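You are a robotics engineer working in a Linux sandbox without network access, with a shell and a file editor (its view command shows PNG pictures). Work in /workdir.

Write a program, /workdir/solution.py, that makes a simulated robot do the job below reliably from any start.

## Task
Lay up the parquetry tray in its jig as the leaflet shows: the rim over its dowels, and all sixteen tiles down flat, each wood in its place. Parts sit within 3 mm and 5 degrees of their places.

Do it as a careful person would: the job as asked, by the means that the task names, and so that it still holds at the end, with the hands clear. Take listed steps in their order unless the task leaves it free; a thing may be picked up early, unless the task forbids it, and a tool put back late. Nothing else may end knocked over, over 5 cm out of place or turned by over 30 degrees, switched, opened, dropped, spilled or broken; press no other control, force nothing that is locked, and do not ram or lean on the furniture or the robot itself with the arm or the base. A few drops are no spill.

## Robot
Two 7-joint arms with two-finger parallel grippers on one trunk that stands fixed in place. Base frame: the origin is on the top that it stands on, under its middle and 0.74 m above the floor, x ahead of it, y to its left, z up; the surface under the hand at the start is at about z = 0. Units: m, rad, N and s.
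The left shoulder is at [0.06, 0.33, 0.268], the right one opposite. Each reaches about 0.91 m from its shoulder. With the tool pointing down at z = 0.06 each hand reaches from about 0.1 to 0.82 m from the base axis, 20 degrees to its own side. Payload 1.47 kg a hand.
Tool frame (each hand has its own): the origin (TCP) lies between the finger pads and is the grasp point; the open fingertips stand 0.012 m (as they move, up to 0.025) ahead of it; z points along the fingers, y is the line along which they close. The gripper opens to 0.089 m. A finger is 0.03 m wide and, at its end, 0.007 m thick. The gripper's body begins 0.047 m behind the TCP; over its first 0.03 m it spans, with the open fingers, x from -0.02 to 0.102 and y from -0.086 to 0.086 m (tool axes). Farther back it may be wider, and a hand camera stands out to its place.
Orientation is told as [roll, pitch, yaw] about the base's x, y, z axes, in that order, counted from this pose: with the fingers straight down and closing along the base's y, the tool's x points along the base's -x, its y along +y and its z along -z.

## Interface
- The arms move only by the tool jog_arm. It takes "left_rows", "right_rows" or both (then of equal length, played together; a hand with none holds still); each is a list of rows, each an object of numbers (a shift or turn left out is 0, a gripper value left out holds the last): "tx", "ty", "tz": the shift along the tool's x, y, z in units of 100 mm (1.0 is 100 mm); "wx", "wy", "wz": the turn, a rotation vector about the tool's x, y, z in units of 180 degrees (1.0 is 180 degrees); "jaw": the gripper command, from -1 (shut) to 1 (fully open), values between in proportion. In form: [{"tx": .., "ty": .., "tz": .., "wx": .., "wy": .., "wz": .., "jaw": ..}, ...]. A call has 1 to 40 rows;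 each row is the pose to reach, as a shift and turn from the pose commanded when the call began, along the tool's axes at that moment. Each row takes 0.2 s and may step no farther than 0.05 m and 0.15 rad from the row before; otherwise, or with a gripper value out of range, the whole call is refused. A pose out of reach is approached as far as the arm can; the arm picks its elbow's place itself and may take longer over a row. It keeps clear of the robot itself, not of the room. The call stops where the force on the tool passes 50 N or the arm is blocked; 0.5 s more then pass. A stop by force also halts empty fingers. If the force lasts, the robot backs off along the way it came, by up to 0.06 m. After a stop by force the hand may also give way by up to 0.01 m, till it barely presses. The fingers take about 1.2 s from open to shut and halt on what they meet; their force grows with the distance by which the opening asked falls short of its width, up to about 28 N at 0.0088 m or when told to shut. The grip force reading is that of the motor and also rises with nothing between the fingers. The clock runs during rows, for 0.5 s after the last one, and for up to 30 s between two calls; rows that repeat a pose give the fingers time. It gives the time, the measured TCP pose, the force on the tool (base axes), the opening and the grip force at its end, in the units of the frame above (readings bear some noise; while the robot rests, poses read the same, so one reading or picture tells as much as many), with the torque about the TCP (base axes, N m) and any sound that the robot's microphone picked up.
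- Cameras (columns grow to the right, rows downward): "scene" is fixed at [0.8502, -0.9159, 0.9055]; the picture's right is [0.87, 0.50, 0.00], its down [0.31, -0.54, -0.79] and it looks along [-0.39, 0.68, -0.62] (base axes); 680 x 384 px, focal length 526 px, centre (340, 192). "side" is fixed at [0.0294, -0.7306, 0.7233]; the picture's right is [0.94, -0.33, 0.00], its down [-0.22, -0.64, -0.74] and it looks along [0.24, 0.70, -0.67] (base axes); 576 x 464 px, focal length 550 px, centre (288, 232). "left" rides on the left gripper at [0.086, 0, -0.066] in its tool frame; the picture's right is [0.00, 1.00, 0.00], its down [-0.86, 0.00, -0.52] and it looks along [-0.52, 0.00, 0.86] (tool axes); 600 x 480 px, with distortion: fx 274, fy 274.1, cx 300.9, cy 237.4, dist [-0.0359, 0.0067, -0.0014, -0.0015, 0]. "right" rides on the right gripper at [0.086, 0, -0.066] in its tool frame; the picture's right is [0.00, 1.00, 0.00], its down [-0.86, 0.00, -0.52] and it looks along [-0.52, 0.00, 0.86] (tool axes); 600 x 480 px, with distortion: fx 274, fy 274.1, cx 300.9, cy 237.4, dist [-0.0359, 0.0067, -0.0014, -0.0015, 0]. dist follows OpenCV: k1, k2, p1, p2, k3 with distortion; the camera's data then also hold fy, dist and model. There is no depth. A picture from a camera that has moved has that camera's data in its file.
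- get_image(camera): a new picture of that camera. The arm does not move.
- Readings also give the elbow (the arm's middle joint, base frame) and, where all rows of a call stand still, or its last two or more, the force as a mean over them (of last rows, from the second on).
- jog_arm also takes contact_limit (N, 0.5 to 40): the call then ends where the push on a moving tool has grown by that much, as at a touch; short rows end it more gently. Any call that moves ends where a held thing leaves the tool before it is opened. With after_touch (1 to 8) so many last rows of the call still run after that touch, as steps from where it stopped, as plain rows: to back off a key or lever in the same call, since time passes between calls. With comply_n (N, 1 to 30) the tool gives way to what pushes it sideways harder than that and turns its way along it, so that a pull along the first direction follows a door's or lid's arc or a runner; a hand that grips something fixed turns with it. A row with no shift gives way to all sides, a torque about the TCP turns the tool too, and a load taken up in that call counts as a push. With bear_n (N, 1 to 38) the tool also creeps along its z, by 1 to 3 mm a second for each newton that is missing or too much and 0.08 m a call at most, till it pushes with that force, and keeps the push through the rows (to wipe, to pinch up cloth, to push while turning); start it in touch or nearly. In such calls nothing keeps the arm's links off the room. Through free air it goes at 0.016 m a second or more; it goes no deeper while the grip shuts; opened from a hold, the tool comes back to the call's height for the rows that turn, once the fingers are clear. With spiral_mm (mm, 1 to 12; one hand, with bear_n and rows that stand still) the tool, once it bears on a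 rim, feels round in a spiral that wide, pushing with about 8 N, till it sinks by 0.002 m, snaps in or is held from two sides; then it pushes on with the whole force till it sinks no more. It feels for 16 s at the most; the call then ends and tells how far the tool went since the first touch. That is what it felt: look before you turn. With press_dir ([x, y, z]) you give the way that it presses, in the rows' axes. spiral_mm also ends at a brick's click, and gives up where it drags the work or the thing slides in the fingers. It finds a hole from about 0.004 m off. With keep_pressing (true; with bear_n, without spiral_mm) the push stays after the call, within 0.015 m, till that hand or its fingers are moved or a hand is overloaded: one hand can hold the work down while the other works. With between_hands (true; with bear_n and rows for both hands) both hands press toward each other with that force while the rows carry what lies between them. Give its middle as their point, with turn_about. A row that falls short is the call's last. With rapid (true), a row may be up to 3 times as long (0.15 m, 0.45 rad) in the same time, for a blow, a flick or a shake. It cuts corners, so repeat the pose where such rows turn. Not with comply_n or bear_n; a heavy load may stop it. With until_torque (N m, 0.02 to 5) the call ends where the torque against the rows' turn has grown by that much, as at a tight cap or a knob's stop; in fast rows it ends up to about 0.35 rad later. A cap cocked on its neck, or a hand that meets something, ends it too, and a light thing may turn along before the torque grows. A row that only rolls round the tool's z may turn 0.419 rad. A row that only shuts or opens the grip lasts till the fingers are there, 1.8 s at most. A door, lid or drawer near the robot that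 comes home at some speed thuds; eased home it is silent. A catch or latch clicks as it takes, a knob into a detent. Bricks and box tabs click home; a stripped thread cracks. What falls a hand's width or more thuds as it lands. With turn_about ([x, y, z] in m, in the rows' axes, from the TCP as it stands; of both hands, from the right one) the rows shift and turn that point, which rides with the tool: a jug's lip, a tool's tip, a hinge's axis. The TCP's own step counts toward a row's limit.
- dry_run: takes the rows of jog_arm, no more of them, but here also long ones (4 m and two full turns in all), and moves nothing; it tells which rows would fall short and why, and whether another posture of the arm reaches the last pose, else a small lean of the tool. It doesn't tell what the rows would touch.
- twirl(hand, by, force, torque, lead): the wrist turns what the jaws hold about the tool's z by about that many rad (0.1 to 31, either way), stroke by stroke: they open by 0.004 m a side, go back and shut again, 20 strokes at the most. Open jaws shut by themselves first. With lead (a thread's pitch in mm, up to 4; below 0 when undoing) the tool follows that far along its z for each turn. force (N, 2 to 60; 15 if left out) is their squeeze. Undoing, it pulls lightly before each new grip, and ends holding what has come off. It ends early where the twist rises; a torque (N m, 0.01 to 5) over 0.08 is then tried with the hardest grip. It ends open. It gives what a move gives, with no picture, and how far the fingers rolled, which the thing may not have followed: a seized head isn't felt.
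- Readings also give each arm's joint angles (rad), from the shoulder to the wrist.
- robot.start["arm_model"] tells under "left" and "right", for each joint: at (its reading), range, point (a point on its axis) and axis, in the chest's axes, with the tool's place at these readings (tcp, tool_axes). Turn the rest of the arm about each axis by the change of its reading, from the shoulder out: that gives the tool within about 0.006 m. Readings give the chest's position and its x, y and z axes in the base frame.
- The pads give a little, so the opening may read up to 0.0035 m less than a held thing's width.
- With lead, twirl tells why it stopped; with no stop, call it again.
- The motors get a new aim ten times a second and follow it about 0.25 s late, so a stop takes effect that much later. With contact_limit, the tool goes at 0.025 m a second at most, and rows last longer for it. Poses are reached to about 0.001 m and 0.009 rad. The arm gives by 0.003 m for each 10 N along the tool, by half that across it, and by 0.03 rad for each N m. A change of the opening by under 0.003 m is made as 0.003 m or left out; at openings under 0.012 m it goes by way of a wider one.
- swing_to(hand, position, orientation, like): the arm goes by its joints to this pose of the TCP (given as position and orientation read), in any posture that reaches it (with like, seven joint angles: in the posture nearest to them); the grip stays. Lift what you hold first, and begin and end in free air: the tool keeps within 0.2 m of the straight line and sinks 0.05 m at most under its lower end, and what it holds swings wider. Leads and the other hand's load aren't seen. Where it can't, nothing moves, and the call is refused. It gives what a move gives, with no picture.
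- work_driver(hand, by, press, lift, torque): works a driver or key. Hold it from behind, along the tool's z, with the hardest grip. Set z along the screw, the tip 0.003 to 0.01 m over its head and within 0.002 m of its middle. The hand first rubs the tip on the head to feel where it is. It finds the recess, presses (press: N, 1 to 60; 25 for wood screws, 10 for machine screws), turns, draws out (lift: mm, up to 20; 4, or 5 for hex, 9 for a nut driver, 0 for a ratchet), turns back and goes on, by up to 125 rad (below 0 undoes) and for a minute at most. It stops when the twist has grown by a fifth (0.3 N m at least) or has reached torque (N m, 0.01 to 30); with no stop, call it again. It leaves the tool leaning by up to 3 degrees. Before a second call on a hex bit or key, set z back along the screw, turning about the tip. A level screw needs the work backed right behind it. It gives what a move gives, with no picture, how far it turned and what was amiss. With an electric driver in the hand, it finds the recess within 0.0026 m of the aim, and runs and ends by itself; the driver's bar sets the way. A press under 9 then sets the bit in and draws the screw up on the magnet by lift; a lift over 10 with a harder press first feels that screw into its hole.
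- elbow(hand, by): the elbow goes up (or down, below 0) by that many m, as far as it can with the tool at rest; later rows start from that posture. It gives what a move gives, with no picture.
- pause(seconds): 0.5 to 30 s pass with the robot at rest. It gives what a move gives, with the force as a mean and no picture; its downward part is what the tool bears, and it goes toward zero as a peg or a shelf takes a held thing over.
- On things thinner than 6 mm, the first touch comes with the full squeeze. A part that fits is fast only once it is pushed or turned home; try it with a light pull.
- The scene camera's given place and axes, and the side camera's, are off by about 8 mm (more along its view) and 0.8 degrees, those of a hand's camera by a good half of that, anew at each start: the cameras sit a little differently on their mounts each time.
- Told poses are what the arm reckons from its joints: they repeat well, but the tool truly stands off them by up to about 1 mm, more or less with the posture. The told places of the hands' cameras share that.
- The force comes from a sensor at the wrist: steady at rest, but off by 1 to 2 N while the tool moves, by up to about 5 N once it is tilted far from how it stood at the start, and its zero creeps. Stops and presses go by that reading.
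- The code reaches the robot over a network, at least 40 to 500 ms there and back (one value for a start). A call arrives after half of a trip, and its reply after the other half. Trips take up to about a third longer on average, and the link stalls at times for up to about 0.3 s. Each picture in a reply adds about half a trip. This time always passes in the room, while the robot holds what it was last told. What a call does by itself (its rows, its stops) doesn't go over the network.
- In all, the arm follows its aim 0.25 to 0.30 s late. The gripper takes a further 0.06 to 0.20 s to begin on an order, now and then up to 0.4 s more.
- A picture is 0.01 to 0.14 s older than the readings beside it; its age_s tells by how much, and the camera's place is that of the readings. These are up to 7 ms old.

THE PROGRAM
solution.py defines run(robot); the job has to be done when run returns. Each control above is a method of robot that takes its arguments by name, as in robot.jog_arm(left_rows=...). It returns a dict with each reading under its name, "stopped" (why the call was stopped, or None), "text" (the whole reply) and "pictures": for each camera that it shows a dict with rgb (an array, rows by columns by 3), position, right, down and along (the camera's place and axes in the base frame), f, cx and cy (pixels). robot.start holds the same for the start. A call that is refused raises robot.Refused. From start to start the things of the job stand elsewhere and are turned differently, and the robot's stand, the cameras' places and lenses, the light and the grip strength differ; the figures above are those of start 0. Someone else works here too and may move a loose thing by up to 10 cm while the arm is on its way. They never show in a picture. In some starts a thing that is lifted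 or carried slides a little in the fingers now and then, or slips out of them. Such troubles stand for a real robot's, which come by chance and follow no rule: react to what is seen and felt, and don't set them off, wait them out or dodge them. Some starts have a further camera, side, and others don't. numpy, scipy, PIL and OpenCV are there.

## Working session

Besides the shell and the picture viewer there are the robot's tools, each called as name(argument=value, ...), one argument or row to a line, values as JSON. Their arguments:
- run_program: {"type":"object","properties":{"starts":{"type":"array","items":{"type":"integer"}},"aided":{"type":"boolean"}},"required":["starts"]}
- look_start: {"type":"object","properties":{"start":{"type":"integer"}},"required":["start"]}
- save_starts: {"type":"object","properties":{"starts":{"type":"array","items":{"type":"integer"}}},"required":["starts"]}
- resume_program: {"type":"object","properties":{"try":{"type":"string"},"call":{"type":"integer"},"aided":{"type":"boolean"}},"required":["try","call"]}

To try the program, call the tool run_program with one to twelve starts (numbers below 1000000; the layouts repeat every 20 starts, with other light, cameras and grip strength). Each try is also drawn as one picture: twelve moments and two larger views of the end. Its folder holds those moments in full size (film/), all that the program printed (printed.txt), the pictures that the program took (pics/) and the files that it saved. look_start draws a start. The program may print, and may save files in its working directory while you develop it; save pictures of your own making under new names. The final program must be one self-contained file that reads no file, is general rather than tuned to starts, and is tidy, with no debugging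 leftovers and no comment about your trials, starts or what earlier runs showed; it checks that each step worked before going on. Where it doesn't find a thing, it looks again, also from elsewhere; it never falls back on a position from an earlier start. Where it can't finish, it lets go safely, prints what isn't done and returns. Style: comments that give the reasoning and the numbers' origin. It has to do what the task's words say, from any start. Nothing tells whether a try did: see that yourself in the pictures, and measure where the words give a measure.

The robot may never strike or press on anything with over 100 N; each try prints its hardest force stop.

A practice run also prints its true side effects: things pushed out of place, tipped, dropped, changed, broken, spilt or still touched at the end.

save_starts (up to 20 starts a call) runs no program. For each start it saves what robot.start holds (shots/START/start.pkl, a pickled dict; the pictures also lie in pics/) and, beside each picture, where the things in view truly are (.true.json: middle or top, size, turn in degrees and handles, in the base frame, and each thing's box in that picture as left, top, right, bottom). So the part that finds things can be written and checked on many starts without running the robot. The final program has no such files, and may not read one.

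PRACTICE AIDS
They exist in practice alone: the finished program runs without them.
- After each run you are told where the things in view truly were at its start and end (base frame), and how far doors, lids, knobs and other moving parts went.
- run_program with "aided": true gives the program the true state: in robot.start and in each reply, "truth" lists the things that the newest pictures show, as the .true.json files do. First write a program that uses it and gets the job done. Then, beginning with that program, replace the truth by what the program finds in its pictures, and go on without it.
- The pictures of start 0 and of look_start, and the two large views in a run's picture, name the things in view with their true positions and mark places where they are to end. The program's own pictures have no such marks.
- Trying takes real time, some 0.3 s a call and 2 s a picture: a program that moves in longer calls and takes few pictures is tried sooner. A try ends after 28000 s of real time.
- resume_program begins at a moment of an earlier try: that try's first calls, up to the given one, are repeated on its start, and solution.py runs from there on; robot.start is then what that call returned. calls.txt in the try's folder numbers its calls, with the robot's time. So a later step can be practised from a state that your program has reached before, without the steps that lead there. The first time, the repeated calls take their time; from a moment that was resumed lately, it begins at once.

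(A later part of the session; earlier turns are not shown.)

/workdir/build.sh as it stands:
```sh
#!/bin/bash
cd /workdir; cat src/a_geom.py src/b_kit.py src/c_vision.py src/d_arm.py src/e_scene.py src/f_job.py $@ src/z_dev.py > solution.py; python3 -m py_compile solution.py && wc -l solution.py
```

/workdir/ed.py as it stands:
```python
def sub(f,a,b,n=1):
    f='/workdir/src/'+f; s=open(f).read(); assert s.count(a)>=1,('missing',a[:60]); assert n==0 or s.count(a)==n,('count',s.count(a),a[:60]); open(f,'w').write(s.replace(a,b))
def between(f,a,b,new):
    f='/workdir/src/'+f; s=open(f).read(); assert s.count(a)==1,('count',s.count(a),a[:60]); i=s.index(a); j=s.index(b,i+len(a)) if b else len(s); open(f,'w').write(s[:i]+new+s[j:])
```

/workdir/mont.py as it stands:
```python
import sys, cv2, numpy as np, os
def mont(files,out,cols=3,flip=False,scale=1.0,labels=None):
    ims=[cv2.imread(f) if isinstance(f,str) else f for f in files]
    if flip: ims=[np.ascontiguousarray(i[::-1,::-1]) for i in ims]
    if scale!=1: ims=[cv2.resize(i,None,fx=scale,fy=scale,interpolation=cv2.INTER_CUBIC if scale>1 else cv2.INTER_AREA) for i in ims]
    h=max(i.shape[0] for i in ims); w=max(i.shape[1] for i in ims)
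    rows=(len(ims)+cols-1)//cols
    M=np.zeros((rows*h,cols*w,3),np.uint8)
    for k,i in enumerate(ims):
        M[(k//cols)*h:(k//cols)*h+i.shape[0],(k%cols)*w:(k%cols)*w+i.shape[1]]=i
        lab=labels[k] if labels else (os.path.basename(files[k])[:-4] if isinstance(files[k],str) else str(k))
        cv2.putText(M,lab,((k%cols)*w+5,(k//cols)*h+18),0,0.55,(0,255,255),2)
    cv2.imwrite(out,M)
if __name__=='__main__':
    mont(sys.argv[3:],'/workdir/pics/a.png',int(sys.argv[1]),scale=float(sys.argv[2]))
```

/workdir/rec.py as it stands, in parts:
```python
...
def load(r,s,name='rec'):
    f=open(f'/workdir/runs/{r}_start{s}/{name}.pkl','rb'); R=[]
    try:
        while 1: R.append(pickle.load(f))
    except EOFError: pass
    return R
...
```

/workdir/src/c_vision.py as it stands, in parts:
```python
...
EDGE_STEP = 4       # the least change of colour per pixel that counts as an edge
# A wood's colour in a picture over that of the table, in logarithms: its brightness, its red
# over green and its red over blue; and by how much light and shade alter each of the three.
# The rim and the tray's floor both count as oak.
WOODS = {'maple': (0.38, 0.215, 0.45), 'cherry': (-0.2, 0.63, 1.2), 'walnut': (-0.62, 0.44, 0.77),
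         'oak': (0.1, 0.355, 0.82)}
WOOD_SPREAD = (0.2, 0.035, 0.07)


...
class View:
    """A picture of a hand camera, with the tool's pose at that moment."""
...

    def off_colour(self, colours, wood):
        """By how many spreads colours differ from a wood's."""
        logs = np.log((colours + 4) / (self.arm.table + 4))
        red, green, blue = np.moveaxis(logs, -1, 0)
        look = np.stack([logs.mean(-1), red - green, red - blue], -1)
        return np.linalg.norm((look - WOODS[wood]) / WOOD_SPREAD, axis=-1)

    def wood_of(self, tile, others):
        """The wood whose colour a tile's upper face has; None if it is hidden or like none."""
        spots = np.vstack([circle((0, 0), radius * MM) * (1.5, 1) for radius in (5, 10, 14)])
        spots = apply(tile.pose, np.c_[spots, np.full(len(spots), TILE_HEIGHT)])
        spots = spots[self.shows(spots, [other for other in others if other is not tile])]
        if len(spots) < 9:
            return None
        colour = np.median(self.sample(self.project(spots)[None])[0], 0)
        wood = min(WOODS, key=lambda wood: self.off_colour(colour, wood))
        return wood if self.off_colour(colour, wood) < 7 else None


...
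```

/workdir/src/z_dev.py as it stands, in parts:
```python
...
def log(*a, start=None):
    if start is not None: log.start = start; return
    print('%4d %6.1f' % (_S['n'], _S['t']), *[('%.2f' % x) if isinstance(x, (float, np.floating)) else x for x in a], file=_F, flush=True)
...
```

```bash
cd /workdir && cat src/z_dev.py src/x_drop.py off.py t19.py sm.py tl.sh lg.sh sp.py mkres.py
```

```text
# ---- dev shim
import pickle, time, traceback, os
VERBOSE = True
np.set_printoptions(precision=2, suppress=True, linewidth=200)
_F = open(os.environ.get('LOGFILE', 'log.txt'), 'w')
_S = {'t': 0, 'n': 0, 'pic': 0}
def log(*a, start=None):
    if start is not None: log.start = start; return
    print('%4d %6.1f' % (_S['n'], _S['t']), *[('%.2f' % x) if isinstance(x, (float, np.floating)) else x for x in a], file=_F, flush=True)
class _Rec:
    def __init__(s, r):
        s.r = r; s.start = r.start; s.Refused = r.Refused; s.f = open('rec.pkl', 'wb') if not os.environ.get('LOGFILE') else open(os.devnull, 'wb'); s.dump('start', {}, r.start)
    def dump(s, name, kw, rep):
        if isinstance(rep, dict):
            rep = dict(rep); rep['pictures'] = {c: {k: v for k, v in p.items() if k != 'rgb'} for c, p in (rep.get('pictures') or {}).items()}
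        pickle.dump((name, kw, rep), s.f); s.f.flush()
    def __getattr__(s, name):
        def call(**kw):
            _S['n'] += 1
            try: rep = getattr(s.r, name)(**kw)
            except s.Refused as e:
                s.dump(name, kw, str(e)); log('REFUSED', name, e); raise
            s.dump(name, kw, rep); _S['truth'] = rep.get('truth') or _S.get('truth'); _S['t'] = rep.get('time_s', _S['t'])
            if name == 'dry_run' and 'short' in rep['text']: log('  dry', rep['text'][:130])
            if name == 'jog_arm' and rep['stopped'] and 'as much as was asked' not in rep['stopped']: log('STOPPED', rep['stopped'])
            return rep
        return call
_look = Arm.look; _init = Job.__init__; _SN = open('snap.pkl', 'wb')
def _job_init(s, r): _S['job'] = s; _init(s, r)
def _look2(a):
    v = _look(a); j = _S['job'].scene; _S['pic'] += 1; log('PIC', _S['pic'])
    pickle.dump(dict(n=_S['n'], arm=a.name, pose=a.pose, gap=a.gap, mount=a.mount, table=a.table, jig=j.jig and j.jig.pose, leaflet=j.leaflet and j.leaflet.pose,
                     laid={PLACES.index(k): k.pose for k in j.laid}, held=a.held and (a.held.part.kind, a.held.grip), handled=_S['job'].handled and (_S['job'].handled.kind, _S['job'].handled.pose, _S['job'].handled.wood), loose=[(p.kind, p.pose, p.wood) for p in j.loose], bare=np.packbits(j.bare)), _SN); _SN.flush()
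    return v
Arm.look = _look2; Job.__init__ = _job_init
def _true(job, tag):
    T = _S.get('truth')
    if not T: return
    T = T['things'] if isinstance(T, dict) else T
    c = np.round(job.scene.jig.pose[:2, 3], 2); out = []
    for k, p in enumerate(PLACES):
        at = c + p.pose[:2, 3]
        if p.kind == 'end': at = c + (0, np.sign(p.pose[1, 3]) * 0.12)
        near = [t for t in T if np.linalg.norm(np.array(t['centre'][:2]) - at) < 0.012]
        for t in near[:1]: d = (np.array(t['centre'][:2]) - at) / MM; out.append('%d:%.1f,%.1f(%.1f)' % (k, *d, np.hypot(*d)))
    log('TRUE', tag, *out)
_snug, _review = Job.snug_rim, Job.review
def _snug2(s):
    log('SNUG'); return _snug(s)
def _review2(s):
    r = _review(s); _true(s, 'after'); return r
Job.snug_rim, Job.review = _snug2, _review2
_run = run
def run(robot):
    try: _run(_Rec(robot))
    except Exception:
        log(traceback.format_exc()); print(traceback.format_exc()[-80:])


# ---- dev: injected drops
_DROP = dict(rng=np.random.default_rng(int(__import__('time').time() * 1000) % 2**31), armed=False, done=set())
_follow = Arm.follow; _carry = Job.carry
def _carry2(self, arm, goal):
    k = len(self.scene.laid)
    _DROP['armed'] = k not in _DROP['done'] and _DROP['rng'].random() < (DROP_RIM if k < 4 else DROP_TILE)
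    _DROP['done'].add(k)
    try: return _carry(self, arm, goal)
    finally: _DROP['armed'] = False
def _follow2(self, poses, gap=None):
    if not (_DROP['armed'] and self.held and len(poses) > 3): return _follow(self, poses, gap)
    rng = _DROP['rng']; poses = poses[:40]
    k = int(np.clip(len(poses) - rng.integers(0, 6), 2, len(poses)))
    poses = (poses + [poses[-1]] * 2)[:k + 2]
    rows = self.rows(poses)
    for row in rows[self.name + '_rows'][k - 1:]: row['jaw'] = float(2 * (self.held.width + 0.008) / FULL_GAP - 1)
    self.read(self.call('jog_arm', **rows)); self.aim, self.readings, self.parked, self.held = self.pose, 1, False, None
    raise Trouble('INJECTED DROP')
Job.carry, Arm.follow = _carry2, _follow2
DROP_RIM, DROP_TILE = 0.7, 0.5
# offline helpers: views(run,start) -> list of (snap, View)
import pickle,glob,json,sys,os,time
exec(open('/workdir/solution.py').read().split('# ---- dev shim')[0])
def log(*a,**k): pass
from rec import load
from mont import mont
np.set_printoptions(precision=2,suppress=True,linewidth=200)
class _A: pass
import functools
load=functools.lru_cache(4)(load)
def getview(r,s,n):
    sn=load(r,s,'snap'); sn=sn[n-1 if n>0 else n]; F=sorted((f for f in glob.glob(f'/workdir/runs/{r}_start{s}/pics/*.png') if '/000_' not in f),key=lambda f:int(f.split('/')[-1].split('_')[0]))
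    f=F[n-1 if n>0 else n]; p=json.load(open(f[:-4]+'.json')); p['rgb']=cv2.imread(f)[...,::-1]
    a=_A(); a.pose,a.gap,a.mount,a.table,a.name=sn['pose'],sn['gap'],sn['mount'],sn['table'],sn['arm']
    v=View(p,a); v.raw=p['rgb']
    j=Scene(); j.jig=sn['jig'] is not None and Part('jig',sn['jig']) or None; j.leaflet=Part('leaflet',sn['leaflet']) if sn['leaflet'] is not None else None
    j.laid=[PLACES[k] for k in sn['laid']]; j.loose=[Part(k,p,w or 'oak') for k,p,w in sn['loose']]; j.sn=sn
    if 'bare' in sn: j.bare=np.unpackbits(sn['bare']).reshape(j.bare.shape).astype(bool)
    for p in j.loose: p.range=0.3; p.score=0.8
    return j,v
def draw(v,parts,others,k=2,window=3):
    im=cv2.resize(v.raw[:420,:,::-1],None,fx=k,fy=k,interpolation=cv2.INTER_CUBIC)
    for p in parts:
        pts,sl,e,w=v.edge_errors(p,others,window)
        if not len(pts): continue
        for px,ee,ww in zip(v.project(pts),e,w):
            c=(255,0,0) if ww==0 else (0,200,0) if abs(ee)<0.6 else (0,255,255) if abs(ee)<1.2 else (0,0,255)
            cv2.circle(im,tuple(((px+.5)*k*16-8).astype(int)),24,c,-1,cv2.LINE_AA,4)
    return im
from off import *
D=[]
for d in sorted(glob.glob('runs/01[678]_start*')):
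    r,s=d[5:].split('_start'); sn=load(r,s,'snap')
    for n in range(14,min(len(sn),115)+1,2):
        j,v=getview(r,s,n)
        if j.sn['held'] or v.arm.table is None: continue
        tray=j.tray()
        for t in tray+[p for p in j.loose if not p.astray and not (s=='40')]:
            if t.kind=='tile': spots=np.vstack([circle((0,0),k*MM)*(1.5,1) for k in (5,10,14)]); z=TILE_HEIGHT
            elif t.kind=='rail': spots=np.vstack([circle((0,0),k*MM)*(6,1) for k in (3,5)]); z=RIM_HEIGHT
            else: continue
            spots=apply(t.pose,np.c_[spots,np.full(len(spots),z)])
            if np.linalg.norm(v.camera[:3,3]-t.pose[:3,3])>0.3: continue
            spots=spots[v.shows(spots,[o for o in tray if o is not t])]
            if len(spots)<20: continue
            D.append((s,v.arm.name,t.wood,t in tray,v.arm.table,np.median(v.sample(v.project(spots)[None])[0],0)))
pickle.dump(D,open('colours.pkl','wb')); print(len(D))
T={}
for s,a,w,_,t,c in D: T.setdefault((s,a),t)
print(sorted(int(t[2]) for t in T.values()))
# sm.py RUN : one summary line per start
import sys,glob,re
for d in sorted(glob.glob(f'/workdir/runs/{sys.argv[1]}_start*'),key=lambda d:int(d.split('start')[-1])):
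    L=open(d+'/log.txt').read().split('\n'); s=d.split('start')[-1]
    R=[re.search(r'review (\d+) ([\d.]+) \[.*\] ([\d.]+) ([\d.]+)',l) for l in L]; R=[tuple(map(float,m.groups())) for m in R if m]
    ev=[]; k=-1; last=None
    for l in L:
        m=re.match(r' *(\d+) +([\d.]+) (.*)',l)
        if not m:
            if 'Error' in l: ev.append(l[:90])
            continue
        t=m[3]; end=m[1]+'/'+m[2]
        if t.startswith('=='):
            if t!=last: k+=1
            last=t
        if t.startswith('TROUBLE'): ev.append(f'{k}@{m[1]}:'+re.sub(r'stopped in row \d+ ','',t[8:])[:38])
        elif t.startswith(('drag','SLID','spiral','REFUSED')): ev.append(f'{k}:'+t.split()[0])
    w=max(R,key=lambda r:r[2]) if R else None
    print(s,end,'places',k+1,('worst %.1f(#%d) turn %.1f q %.2f'%(w[2],w[0],max(r[3] for r in R),min(r[1] for r in R))) if R else 'NO REVIEW',ev)
#!/bin/bash
# one line per placement
./lg.sh $1 $2 $3 $4 | grep -vE " PIC |calibrated| review | stray |gripped${H:+|in hand}" | sed -E 's/^ ?([0-9]+) [0-9.]+ == (.)[a-z]* (.)[a-z]+ at (\(.*\)).*/@\1 \2\3\4/; s/^ ?[0-9]+ [0-9.]+ //; s/hover (.)[a-z]+ [a-z]+ \[([-0-9]+)[.0-9]* ([-0-9]+)[.0-9]*\] (.).* ([0-9]+)\.[0-9]+$/\1[\2 \3]\4\5/; s/in hand ([0-9.]+) .*/h\1/; s/down (T|F)[a-z]+ \[[^ ]+ [^ ]+ ([^ ]+)\].*/d\1\2/; s/close (T|F)[a-z]+ ([0-9]+)\.00 ([-0-9]+\.[0-9]).*/c\1\2:\3/; s/pushed (T|F)[a-z]+ ([^ ]+).*/p\1\2/; s/touch ([^ ]+).*/t\1/; s/(tile|rim) seen/S/; s/ (maple|walnut|cherry)$//; s/STOPPED stopped in row [0-9]+ \([a-z]+ hand\): (.{0,22}).*/STOP \1/' | paste -sd' ' | sed 's/ \?@/\n/g; s/  */ /g'
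#!/bin/bash
# lg.sh run start [from-call] [to-call]
grep -v "  look" /workdir/runs/$1_start$2/log.txt | grep -E '^ *[0-9]+ +[0-9.]+ ' | awk -v a=${3:-0} -v b=${4:-99999} '$1>=a && $1<=b' | sed -E 's/ +/ /g; s/\[ /[/g; s/ \]/]/g; s/hand would fall short//; s/\(1 is at the shoulder\)//' | cut -c1-${W:-150} | grep -vE "${X:-^$}"
# sp.py run start cols scale pic numbers...  (program pictures by order, 1-based)
import sys,glob,cv2
from mont import mont
r,s,c,sc=sys.argv[1:5]; F=sorted((f for f in glob.glob(f'/workdir/runs/{r}_start{s}/pics/*.png') if '/000_' not in f),key=lambda f:int(f.split('/')[-1].split('_')[0]))
N=[int(x) for x in sys.argv[5:]]
mont([cv2.imread(F[n-1 if n>0 else n])[:420] for n in N],'/workdir/pics/a.png',int(c),scale=float(sc),labels=[str(n) for n in N])
# mkres.py run start call  -> src/x_state.py : state at the last picture up to that call
import sys,pickle,base64,zlib,numpy as np
from rec import load
r,s,c=sys.argv[1],sys.argv[2],int(sys.argv[3])
S=[x for x in load(r,s,'snap') if x['n']<=c]; last=S[-1]; nxt=[x for x in load(r,s,'snap') if x['n']>c]
st=dict(last); st['arms']={x['arm']:(x['mount'],x['table']) for x in load(r,s,'snap')}
if nxt and len(sys.argv)>4: st['laid']=nxt[0]['laid']
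st['model']=load(r,s)[0][2].get('arm_model') or pickle.load(open(f'shots/{int(s)%20}/start.pkl','rb'))['arm_model']
b=base64.b64encode(zlib.compress(pickle.dumps(st))).decode()
open('src/x_state.py','w').write(f'''
import pickle as _p, base64 as _b, zlib as _z
_ST = _p.loads(_z.decompress(_b.b64decode("{b}")))
_ainit = Arm.__init__
def _arm_init(s, robot, name):
    robot.start.setdefault('arm_model', _ST['model']); _ainit(s, robot, name)
Arm.__init__ = _arm_init
def _survey(self):
    sc = self.scene
    for a in self.arms: a.mount, a.table = _ST['arms'][a.name]; a.parked = apart(a.pose, a.home()) < 0.01
    sc.jig = Part('jig', _ST['jig']); sc.leaflet = None if _ST['leaflet'] is None else Part('leaflet', _ST['leaflet'])
    sc.laid = [PLACES[k] for k in _ST['laid']]; sc.loose = [Part(k, p, w or 'oak') for k, p, w in _ST['loose']]
    for p in sc.loose: p.range, p.score = 0.3, 0.8
    if 'bare' in _ST: sc.bare = np.unpackbits(_ST['bare']).reshape(sc.bare.shape).astype(bool)
Job.survey = _survey
''')
print(last['n'],len(st['laid']),len(st['loose']))
```

```bash
cd /workdir && sed -n 25,100p src/e_scene.py; python3 sm.py 018
```

```text
    def forget(self, part):
        self.loose = [other for other in self.loose if other is not part]

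    def find_jig(self, plan):
        found = search(plan, SHAPES['jig'][0].outline[None], np.arange(-90, 90, 2) * DEG, 0.55)
        if not found:
            raise Trouble('the jig is not to be seen')
        self.jig = Part('jig', found[0][1])

    def find_leaflet(self, plan, margin):
        """The leaflet stands behind the jig; it is taken as nearer than seen, by the margin."""
        yaws = yaw_of(self.jig.pose) + np.arange(-40, 41) * DEG
        behind = box(0.025, 0.05, -0.3, 0.3)
        found = [pose for _, pose in search(plan, [LEAFLET_STRIP], yaws, 0.55, [behind])
                 if 0.17 < apply(inverse(self.jig.pose), pose[:3, 3])[0] < 0.45]
        if found:
            self.leaflet = Part('leaflet', found[0] @ flat(-margin) @ ON_ITS_SIDE)

    def clear_of_leaflet(self, points):
        return self.leaflet is None or self.leaflet.distance(points) > 0

    def spot_parts(self, view, plans):
        """The parts that a picture shows lying flat on the table."""
        matches = []
        for kind, yaws, ignored in (('end', np.arange(0, 360, 4), [HANDLE]),
                                    ('rail', np.arange(0, 180, 3), []),
                                    ('tile', np.arange(0, 180, 6), [])):
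            if any(place.kind == kind and place not in self.laid for place in PLACES):
                outlines = [prism.outline for prism in SHAPES[kind]]
                matches += [(score, Part(kind, pose, 'oak')) for score, pose in
                            search(plans[HEIGHT[kind]], outlines, yaws * DEG, 0.62, ignored)]
        strays, parts = [part for part in self.loose if part.astray], []
        for score, part in sorted(matches, key=lambda match: -match[0]):
            part.score = score
            if not any(overlap(part, other) for other in strays + parts):
                parts.append(part)
        others, seen = [self.jig] + self.tray() + strays + parts, []
        for part in parts:
            # The outline hardly tells which way a rail's mitres face, nor just where it ends
            # if another lies in line with it; its edges do.
            starts = [flat(along * MM, yaw=turn) for along in (0, 8, -8, 16, -16)
                      for turn in (0, np.pi)] if part.kind == 'rail' else [flat()]
            quality = best_fit(part, starts, [view], others)
            part.range = np.linalg.norm(view.camera[:3, 3] - part.pose[:3, 3])
            if part.kind == 'tile':
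                part.wood = view.wood_of(part, others)
            log("  look", part.wood, part.kind, part.pose[:2, 3] / MM, yaw_of(part.pose) / DEG, part.score, quality)
            if quality > 0.72 and (part.kind != 'tile' or part.wood in GRAIN):
                seen.append(part)
        return seen

    def note(self, view):
        """Bring the list of parts that lie flat on the table up to date with a picture."""
        jig = paint(self.jig.outlines[:1], self.jig.pose, 3 * MM)
        plans = {height: footprints(view, height) * ~jig for height in set(HEIGHT.values())}
        known = abs(plans[TILE_HEIGHT]) > 0.5
        self.bare[known] = plans[TILE_HEIGHT][known] < 0
        seen = self.spot_parts(view, plans)
        for old in [part for part in self.loose if not part.astray]:
            twin = next((part for part in seen if part.kind == old.kind and overlap(part, old)),
                        None)
            if twin:
                seen.remove(twin)
                if twin.range < old.range or apart(twin.pose, old.pose) > 8 * MM:
                    vars(old).update(vars(twin))
            elif np.mean(plans[HEIGHT[old.kind]][paint(old.outlines, old.pose)] < -0.5) > 0.35:
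                self.forget(old)
        for part in seen:
            rivals = [old for old in self.loose if overlap(part, old)]
            if all(part.score > old.score for old in rivals):
                self.loose = [old for old in self.loose if old not in rivals] + [part]

    def free_spots(self, part):
        """Poses on the bare table that leave the fingers 22 mm of room round the part."""
        bare = self.bare.copy()
40 777/1325.0 places 20 worst 2.3(#10) turn 1.3 q 0.89 ['1:SLID', '2:spiral', '3:SLID', '3@102:it does not sit in the fingers as it s', '3:SLID', '3@109:it slipped out of the fingers', '4:SLID', '7:SLID', '13@310:the tile is not to be seen in its plac', '14@350:it no longer lies where it was seen', '14@378:it no longer lies where it was seen', '14@408:it no longer lies where it was seen', '14@437:it no longer lies where it was seen', '14@466:it no longer lies where it was seen', '14@495:it no longer lies where it was seen', '19:drag', '19:SLID']
41 681/1184.6 places 20 NO REVIEW ['15@341:it slipped out of the fingers', '17@429:it slipped out of the fingers', '17@445:it slipped out of the fingers', '19@518:it no longer lies where it was seen', '19@538:it no longer lies where it was seen', '19@558:it no longer lies where it was seen', '19@581:it no longer lies where it was seen', '19@602:it no longer lies where it was seen', '19@625:it no longer lies where it was seen', '19@645:it no longer lies where it was seen', '19@681:it slipped out of the fingers']
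42 583/1096.6 places 20 worst 2.3(#10) turn 1.9 q 0.77 ['2@78:the fingers did not close on it', '2:spiral', '3:spiral', '11:SLID', '14@312:it slipped out of the fingers', '14:SLID', '18@473:the right arm fell short']
44 530/936.9 places 20 NO REVIEW ['3:spiral', '19@431:it no longer lies where it was seen', '19@444:it no longer lies where it was seen', '19@458:it no longer lies where it was seen', '19@472:it no longer lies where it was seen', '19@486:it no longer lies where it was seen', '19@501:it no longer lies where it was seen', '19@515:it no longer lies where it was seen', '19@530:it no longer lies where it was seen']
45 594/1030.1 places 20 worst 2.4(#14) turn 1.1 q 0.85 ['1:spiral', '3:spiral', '4@120:it slipped out of the fingers', '6@181:it slipped out of the fingers', '6@198:the hand met something on its way down', '9@285:it slipped out of the fingers', '11:SLID', '12@355:it slipped out of the fingers', '17:SLID']
49 511/784.0 places 20 worst 2.2(#15) turn 0.7 q 0.85 ['9:SLID']
52 511/842.0 places 20 worst 1.9(#13) turn 1.1 q 0.89 ['2:spiral', '3:spiral', '3:spiral', '4@113:the fingers did not close on it', '17:SLID', '19:spiral']
53 515/814.4 places 20 worst 2.1(#4) turn 1.6 q 0.85 ['1:spiral', '3:SLID', '11:SLID', '16:SLID', '18:SLID']
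55 573/883.8 places 20 worst 2.2(#7) turn 1.3 q 0.80 ['1:spiral', '2:spiral', '3@100:the right arm fell short', '3:SLID', '9:SLID', '10@247:it slipped out of the fingers', '18:SLID']
56 567/1042.7 places 20 worst 2.0(#10) turn 1.2 q 0.83 ['2:spiral', '10@229:it slipped out of the fingers', '13@301:it slipped out of the fingers', '16:SLID', '18@458:it slipped out of the fingers']
57 543/930.3 places 20 worst 2.1(#10) turn 1.0 q 0.86 ['1:spiral', '2:spiral', '3:spiral', '16@353:the fingers did not close on it']
59 532/977.0 places 20 worst 2.5(#10) turn 0.8 q 0.83 ['3:spiral', '5:SLID', '17:drag', '19:SLID']
```

```bash
cd /workdir && cat > t20.py <<'E'
import pickle,numpy as np,collections
np.set_printoptions(precision=2,suppress=True,linewidth=200)
D=pickle.load(open('colours.pkl','rb'))
G=collections.defaultdict(list)
for s,a,w,tr,t,c in D: G[(s,a)].append((w,tr,t,c))
for k in sorted(G,key=lambda k:G[k][0][2][2]):
    t=G[k][0][2]; out=[]
    for w in ('maple','oak','cherry','walnut'):
        C=np.array([c for ww,tr,_,c in G[k] if ww==w])
        out.append(w[0]+str(np.median(C,0).astype(int)) if len(C) else w[0]+'-')
    print(k,t.astype(int),*out)
E
python3 t20.py; ls shots | tr '\n' ' '; ls shots/100 shots/100/pics
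```

```text
('44', 'left') [106 126 136] m[220 215 191] o[202 163 101] c[184 113  65] w[81 57 41]
('10', 'left') [109 133 148] m[211 207 185] o[187 159 105] c[177 112  68] w[89 68 54]
('44', 'right') [114 137 149] m[201 190 158] o[179 147  94] c[175 110  69] w[79 58 44]
('14', 'left') [102 127 151] m[192 186 170] o[172 146 103] c[180 117  79] w[84 67 56]
('6', 'right') [109 133 154] m[206 198 177] o[181 152 106] c[169 105  68] w[89 69 58]
('18', 'left') [117 139 159] m[238 225 202] o[217 179 121] c[197 121  76] w[103  77  63]
('56', 'left') [135 150 160] m[230 212 179] o[207 161 101] c[190 112  64] w[100  70  52]
('45', 'right') [114 141 160] m[210 201 173] o[184 156 107] c[170 106  66] w[88 67 54]
('59', 'right') [107 135 160] m[212 209 192] o[181 156 115] c[162 106  71] w[66 58 52]
('10', 'right') [118 148 165] m[215 212 185] o[187 158 100] c[164 103  61] w[98 77 62]
('42', 'left') [123 149 166] m[245 240 210] o[217 181 119] c[196 123  78] w[101  79  62]
('3', 'right') [126 150 167] m[219 203 173] o[180 144  93] c[163  98  63] w[94 72 60]
('59', 'left') [115 143 167] m[221 216 197] o[195 163 109] c[172 112  74] w[88 66 54]
('11', 'left') [141 157 169] m[253 233 202] o[239 187 119] c[195 112  63] w[116  81  62]
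('6', 'left') [114 143 169] m[218 217 200] o[187 160 112] c[177 117  80] w[92 73 62]
('55', 'right') [120 149 169] m[224 217 194] o[208 177 118] c[179 112  71] w[94 73 59]
('3', 'left') [131 155 173] m[254 244 215] o[227 188 124] c[204 126  78] w[104  77  63]
('45', 'left') [129 155 175] m[249 239 213] o[222 181 120] c[194 118  73] w[102  79  66]
('52', 'right') [130 158 176] m[225 218 187] o[218 184 125] c[201 130  81] w[94 74 61]
('55', 'left') [124 154 176] m[235 231 224] o[214 189 128] c[203 134  86] w[106  81  66]
('53', 'right') [136 162 177] m[249 241 202] o[216 178 114] c[197 122  75] w[102  74  59]
('8', 'left') [130 155 177] m[230 223 204] o[216 180 122] c[189 120  73] w[104  78  66]
('57', 'right') [129 157 177] m[236 227 197] o[200 165 106] c[205 129  76] w[97 71 54]
('53', 'left') [137 163 178] m[253 252 227] o[233 191 124] c[210 131  78] w[115  85  66]
('56', 'right') [146 168 178] m[252 245 205] o[228 186 118] c[225 138  81] w[113  85  64]
('11', 'right') [141 165 180] m[240 232 200] o[210 168 108] c[204 126  75] w[108  80  62]
('42', 'right') [155 171 182] m[254 231 194] o[228 174 112] c[236 139  82] w[109  78  62]
('49', 'right') [124 158 183] m[241 242 217] o[214 186 128] c[199 131  84] w[99 81 69]
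('23', 'right') [132 164 183] m[240 235 206] o[217 186 126] c[200 127  81] w[106  84  70]
('23', 'left') [128 158 184] m[241 235 215] o[192 163 113] c[208 136  87] w[95 75 65]
('52', 'left') [137 166 185] m[239 235 216] o[221 185 120] c[206 132  82] w[100  79  63]
('49', 'left') [132 164 188] m[247 248 225] o[219 192 131] c[206 135  89] w[106  81  66]
('18', 'right') [135 164 194] m[235 232 217] o[193 161 112] c[193 123  80] w[102  79  67]
('7', 'left') [126 160 195] m[227 229 219] o[206 186 135] c[192 127  82] w[97 75 64]
('40', 'right') [145 175 197] m[227 218 188] o[220 186 129] c- w-
('57', 'left') [141 173 200] m[251 244 220] o[222 188 132] c[214 136  85] w[104  78  63]
('8', 'right') [135 171 204] m[232 231 211] o[198 172 124] c[195 131  93] w[96 78 68]
('7', 'right') [122 167 207] m[227 244 236] o[180 169 124] c[191 139  93] w[91 81 69]
('41', 'left') [154 180 207] m[254 254 254] o[254 221 153] c[241 147  92] w[121  89  74]
('40', 'left') [169 197 218] m[254 254 253] o[254 238 161] c[249 151  92] w[138 105  84]
('41', 'right') [177 209 243] m[254 254 254] o[254 231 165] c[244 147  97] w[138 105  88]
0 1 10 100 101 102 103 104 105 106 107 108 109 11 110 111 112 113 114 115 116 117 118 119 12 13 14 15 16 17 18 19 2 3 4 5 6 7 8 9 shots/100:
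pics
start.pkl

shots/100/pics:
000_left.json
000_left.png
000_left.true.json
000_right.json
000_right.png
000_right.true.json
000_scene.json
000_scene.png
000_scene.true.json
000_side.json
000_side.png
000_side.true.json
```

```bash
cd /workdir && cat > t21.py <<'E'
import cv2,numpy as np,glob,sys
R=[]
for d in glob.glob('shots/*'):
    s=int(d.split('/')[1])
    for a in ('left','right'):
        im=cv2.imread(f'{d}/pics/000_{a}.png')[150:400,100:500,::-1].reshape(-1,3).astype(float)
        b=np.log((im[:,2]+8)/(im[:,0]+8)); m=im[b>0.1]
        if len(m)<500: R.append((0,s,a,None)); continue
        t=np.median(m,0); R.append((t[2],s,a,t.astype(int),np.percentile(m[:,2],95)))
R.sort(key=lambda r:r[0])
for r in R[:6]+R[-14:]: print(r[1:])
print(len(R), np.percentile([r[0] for r in R],[5,25,50,75,95]))
E
python3 t21.py; python3 sp.py 018 40 3 0.7 1 2 3 9 10 11
```

```text
(117, 'right', array([ 93, 111, 126]), np.float64(153.0))
(116, 'right', array([ 94, 116, 128]), np.float64(143.0))
(12, 'right', array([ 91, 116, 131]), np.float64(148.0))
(106, 'left', array([102, 123, 132]), np.float64(148.0))
(17, 'left', array([100, 118, 134]), np.float64(151.0))
(3, 'right', array([102, 122, 136]), np.float64(156.0))
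(7, 'right', array([126, 164, 192]), np.float64(228.0))
(109, 'right', array([140, 169, 193]), np.float64(212.0))
(114, 'left', array([149, 175, 194]), np.float64(209.0))
(8, 'right', array([133, 167, 197]), np.float64(242.0))
(105, 'right', array([158, 184, 197]), np.float64(214.0))
(7, 'left', array([131, 165, 198]), np.float64(224.0))
(9, 'left', array([156, 182, 201]), np.float64(223.0))
(13, 'left', array([142, 178, 205]), np.float64(227.0))
(102, 'left', array([152, 182, 206]), np.float64(223.0))
(5, 'right', array([134, 177, 206]), np.float64(231.0))
(114, 'right', array([152, 183, 206]), np.float64(220.0))
(119, 'right', array([151, 184, 209]), np.float64(235.0))
(115, 'left', array([168, 198, 224]), np.float64(244.0))
(109, 'left', array([173, 210, 241]), np.float64(255.0))
80 [133.9 150.  161.5 179.5 206. ]
```

View /workdir/pics/a.png

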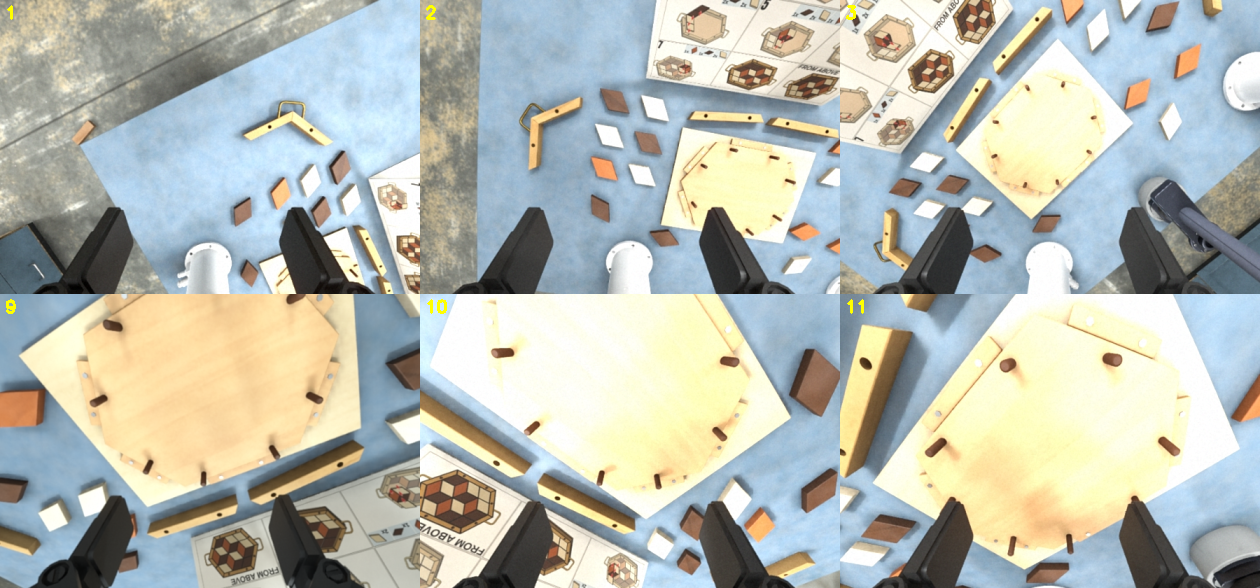

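```bash
cd /workdir && cp -r src src_v4 && python3 - <<'E'
from ed import *
f='src/c_vision.py'
sub(f,'''# A wood's colour in a picture over that of the table, in logarithms: its brightness, its red
# over green and its red over blue; and by how much light and shade alter each of the three.
# The rim and the tray's floor both count as oak.
WOODS = {'maple': (0.38, 0.215, 0.45), 'cherry': (-0.2, 0.63, 1.2), 'walnut': (-0.62, 0.44, 0.77),
         'oak': (0.1, 0.355, 0.82)}
WOOD_SPREAD = (0.2, 0.035, 0.07)
''','''# A wood's red, green and blue in a picture over those of the table, in logarithms. The rim and
# the tray's floor both count as oak.
WOODS = {'maple': (0.6, 0.385, 0.15), 'cherry': (0.41, -0.22, -0.79),
         'walnut': (-0.215, -0.655, -0.985), 'oak': (0.49, 0.135, -0.33)}
# By how much light and shade alter the brightness, the red over green and the red over blue.
WOOD_SPREAD = (0.2, 0.035, 0.07)
CLIPPED = 245       # a colour's value from which on it may truly be any amount higher
''')
between(f,'''    def off_colour(self, colours, wood):''','''    def wood_of(self''','''    def off_colour(self, colours, wood):
        """By how many spreads colours differ from a wood's. Where a bright picture clips a
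        channel, that is taken to fit in with the blue, which is the last to clip."""
        logs = np.log((colours + 4) / (self.arm.table + 4)) - WOODS[wood]
        blue = np.where(colours > CLIPPED, np.maximum(logs, 0), logs)[..., 2:]
        logs = np.where(colours > CLIPPED, np.maximum(logs, blue), logs)
        look = np.concatenate([logs.mean(-1, keepdims=True), logs[..., :1] - logs[..., 1:]], -1)
        return np.linalg.norm(look / WOOD_SPREAD, axis=-1)

''')
E
grep -n "def wood_of" -B3 -A3 src/c_vision.py; cat ed.py; ./build.sh; cat > t22.py <<'E'
from off import *
import collections
D=pickle.load(open('colours.pkl','rb'))
class V: pass
for gain in (1,1.15,1.3,1.5):
    C=collections.Counter(); M=collections.defaultdict(list); bad=collections.Counter()
    for s,a,w,tr,t,c in D:
        if t[2]*gain>262: continue
        v=V(); v.arm=V(); v.arm.table=np.minimum(t*gain,254); c=np.minimum(c*gain,254)
        o={k:float(View.off_colour(v,c,k)) for k in WOODS}; b=min(o,key=o.get)
        if o[b]>7: b=None
        C[(w,b)]+=1; M[w].append((o[w],min(o[k] for k in o if k!=w)-o[w]))
        if b!=w: bad[(s,a,w,b,tr)]+=1
    print(gain,{k:n for k,n in C.items() if k[0]!=k[1]},sum(C.values()))
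    print('   ',{w[0]:(np.percentile(np.array(m)[:,0],[50,99]).round(1).tolist(),np.percentile(np.array(m)[:,1],[1,10]).round(1).tolist()) for w,m in M.items()})
    print('   ',bad.most_common(5))
E
python3 t22.py
```

```text
108-        look = np.stack([logs.mean(-1), red - green, red - blue], -1)
109-        return np.linalg.norm((look - WOODS[wood]) / WOOD_SPREAD, axis=-1)
110-
111:    def wood_of(self, tile, others):
112-        """The wood whose colour a tile's upper face has; None if it is hidden or like none."""
113-        spots = np.vstack([circle((0, 0), radius * MM) * (1.5, 1) for radius in (5, 10, 14)])
114-        spots = apply(tile.pose, np.c_[spots, np.full(len(spots), TILE_HEIGHT)])
def sub(f,a,b,n=1):
    f='/workdir/src/'+f; s=open(f).read(); assert s.count(a)>=1,('missing',a[:60]); assert n==0 or s.count(a)==n,('count',s.count(a),a[:60]); open(f,'w').write(s.replace(a,b))
def between(f,a,b,new):
    f='/workdir/src/'+f; s=open(f).read(); assert s.count(a)==1,('count',s.count(a),a[:60]); i=s.index(a); j=s.index(b,i+len(a)) if b else len(s); open(f,'w').write(s[:i]+new+s[j:])
1996 solution.py
1 {('cherry', 'oak'): 1, ('oak', 'walnut'): 4, ('oak', 'maple'): 17, ('walnut', 'cherry'): 2, ('walnut', 'oak'): 2} 2724
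    {'o': ([1.1, 6.5], [-3.3, 1.1]), 'c': ([1.1, 4.3], [1.0, 5.1]), 'm': ([1.1, 3.5], [2.8, 3.9]), 'w': ([1.3, 3.7], [0.5, 1.9])}
    [(('40', 'left', 'oak', 'maple', True), 11), (('41', 'right', 'oak', 'maple', True), 6), (('41', 'right', 'walnut', 'cherry', False), 2), (('11', 'left', 'cherry', 'oak', False), 1), (('23', 'left', 'oak', 'walnut', True), 1)]
1.15 {('cherry', 'oak'): 17, ('cherry', 'walnut'): 3, ('oak', 'walnut'): 4, ('oak', 'maple'): 28, ('walnut', 'oak'): 2} 2607
    {'o': ([1.3, 7.7], [-5.1, 0.2]), 'c': ([1.2, 7.5], [-5.0, 3.9]), 'm': ([1.5, 4.8], [1.9, 3.7]), 'w': ([1.3, 3.6], [0.5, 2.0])}
    [(('40', 'left', 'oak', 'maple', True), 19), (('40', 'left', 'cherry', 'oak', True), 6), (('41', 'left', 'oak', 'maple', True), 3), (('41', 'left', 'cherry', 'oak', True), 3), (('11', 'left', 'cherry', 'oak', False), 2)]
1.3 {('cherry', 'oak'): 44, ('oak', 'maple'): 65, ('cherry', 'walnut'): 13, ('oak', 'walnut'): 4, ('walnut', 'oak'): 2} 2349
    {'o': ([2.1, 6.8], [-4.0, -1.6]), 'c': ([1.6, 9.7], [-8.7, -0.9]), 'm': ([1.9, 5.5], [2.5, 4.0]), 'w': ([1.3, 3.6], [0.6, 2.0])}
    [(('56', 'right', 'oak', 'maple', True), 8), (('56', 'right', 'cherry', 'oak', True), 6), (('42', 'right', 'oak', 'maple', True), 5), (('53', 'left', 'oak', 'maple', True), 5), (('3', 'left', 'oak', 'maple', True), 4)]
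1.5 {('cherry', 'oak'): 42, ('oak', 'maple'): 57, ('cherry', 'walnut'): 15, ('cherry', 'maple'): 2, ('oak', 'walnut'): 2, ('walnut', 'oak'): 1} 1200
    {'o': ([2.6, 8.4], [-4.8, -3.3]), 'c': ([2.3, 11.8], [-9.3, -3.5]), 'm': ([2.2, 5.3], [2.8, 5.8]), 'w': ([1.4, 4.0], [0.6, 1.9])}
    [(('42', 'left', 'cherry', 'oak', True), 9), (('42', 'left', 'oak', 'maple', True), 8), (('3', 'left', 'oak', 'maple', True), 6), (('3', 'right', 'cherry', 'walnut', True), 6), (('14', 'left', 'cherry', 'oak', False), 5)]Traceback (most recent call last):
  File "<stdin>", line 3, in <module>
  File "/workdir/ed.py", line 2, in sub
    f='/workdir/src/'+f; s=open(f).read(); assert s.count(a)>=1,('missing',a[:60]); assert n==0 or s.count(a)==n,('count',s.count(a),a[:60]); open(f,'w').write(s.replace(a,b))
                           ~~~~^^^
FileNotFoundError: [Errno 2] No such file or directory: '/workdir/src/src/c_vision.py'
```

```bash
cd /workdir && python3 - <<'E'
from ed import *
f='c_vision.py'
sub(f,'''# A wood's colour in a picture over that of the table, in logarithms: its brightness, its red
# over green and its red over blue; and by how much light and shade alter each of the three.
# The rim and the tray's floor both count as oak.
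WOODS = {'maple': (0.38, 0.215, 0.45), 'cherry': (-0.2, 0.63, 1.2), 'walnut': (-0.62, 0.44, 0.77),
         'oak': (0.1, 0.355, 0.82)}
WOOD_SPREAD = (0.2, 0.035, 0.07)
''','''# A wood's red, green and blue in a picture over those of the table, in logarithms. The rim and
# the tray's floor both count as oak.
WOODS = {'maple': (0.6, 0.385, 0.15), 'cherry': (0.41, -0.22, -0.79),
         'walnut': (-0.215, -0.655, -0.985), 'oak': (0.49, 0.135, -0.33)}
# By how much light and shade alter the brightness, the red over green and the red over blue.
WOOD_SPREAD = (0.2, 0.035, 0.07)
CLIPPED = 245       # a colour's value from which on it may truly be any amount higher
''')
between(f,'''    def off_colour(self, colours, wood):''','''    def wood_of(self''','''    def off_colour(self, colours, wood):
        """By how many spreads colours differ from a wood's. Where a bright picture clips a
        channel, that is taken to fit in with the blue, which is the last to clip."""
        logs = np.log((colours + 4) / (self.arm.table + 4)) - WOODS[wood]
        blue = np.where(colours > CLIPPED, np.maximum(logs, 0), logs)[..., 2:]
        logs = np.where(colours > CLIPPED, np.maximum(logs, blue), logs)
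        look = np.concatenate([logs.mean(-1, keepdims=True), logs[..., :1] - logs[..., 1:]], -1)
        return np.linalg.norm(look / WOOD_SPREAD, axis=-1)

''')
E
./build.sh; python3 t22.py
```

```text
1999 solution.py
1 {('oak', 'walnut'): 4, ('walnut', 'cherry'): 2, ('walnut', 'oak'): 2} 2724
    {'o': ([0.9, 3.2], [-0.0, 1.6]), 'c': ([1.1, 3.8], [2.2, 5.1]), 'm': ([0.8, 2.6], [1.6, 2.3]), 'w': ([1.3, 3.7], [0.5, 1.9])}
    [(('41', 'right', 'walnut', 'cherry', False), 2), (('23', 'left', 'oak', 'walnut', True), 1), (('42', 'left', 'oak', 'walnut', True), 1), (('44', 'left', 'walnut', 'oak', True), 1), (('55', 'left', 'walnut', 'oak', True), 1)]
1.15 {('cherry', 'oak'): 3, ('cherry', 'walnut'): 1, ('oak', 'walnut'): 4, ('maple', 'oak'): 3, ('walnut', 'oak'): 2, ('oak', 'cherry'): 1} 2607
    {'o': ([1.0, 3.3], [-0.2, 1.1]), 'c': ([1.1, 3.8], [0.7, 4.9]), 'm': ([0.4, 2.6], [0.4, 1.6]), 'w': ([1.3, 3.6], [0.5, 2.0])}
    [(('40', 'left', 'maple', 'oak', True), 3), (('11', 'left', 'cherry', 'oak', False), 1), (('11', 'right', 'cherry', 'walnut', True), 1), (('23', 'left', 'oak', 'walnut', True), 1), (('42', 'left', 'oak', 'walnut', True), 1)]
1.3 {('oak', 'cherry'): 14, ('maple', 'oak'): 11, ('cherry', 'oak'): 10, ('oak', 'walnut'): 4, ('walnut', 'oak'): 2, ('oak', 'maple'): 1} 2349
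    {'o': ([1.2, 3.4], [-0.6, 0.3]), 'c': ([1.2, 3.9], [-2.1, 2.6]), 'm': ([0.0, 2.6], [-0.1, 1.1]), 'w': ([1.3, 3.6], [0.6, 2.0])}
    [(('7', 'left', 'maple', 'oak', True), 3), (('11', 'left', 'cherry', 'oak', False), 2), (('18', 'right', 'maple', 'oak', True), 2), (('23', 'right', 'maple', 'oak', True), 2), (('42', 'right', 'oak', 'cherry', True), 2)]
1.5 {('oak', 'cherry'): 25, ('cherry', 'oak'): 16, ('maple', 'oak'): 22, ('oak', 'walnut'): 2, ('walnut', 'oak'): 1} 1200
    {'o': ([1.2, 3.4], [-1.2, -0.5]), 'c': ([1.5, 4.7], [-1.7, 1.5]), 'm': ([0.0, 2.3], [-0.7, 0.4]), 'w': ([1.4, 4.0], [0.6, 1.9])}
    [(('3', 'right', 'oak', 'cherry', True), 11), (('3', 'right', 'maple', 'oak', True), 10), (('42', 'left', 'cherry', 'oak', True), 4), (('14', 'left', 'cherry', 'oak', False), 3), (('14', 'left', 'maple', 'oak', True), 3)]
```

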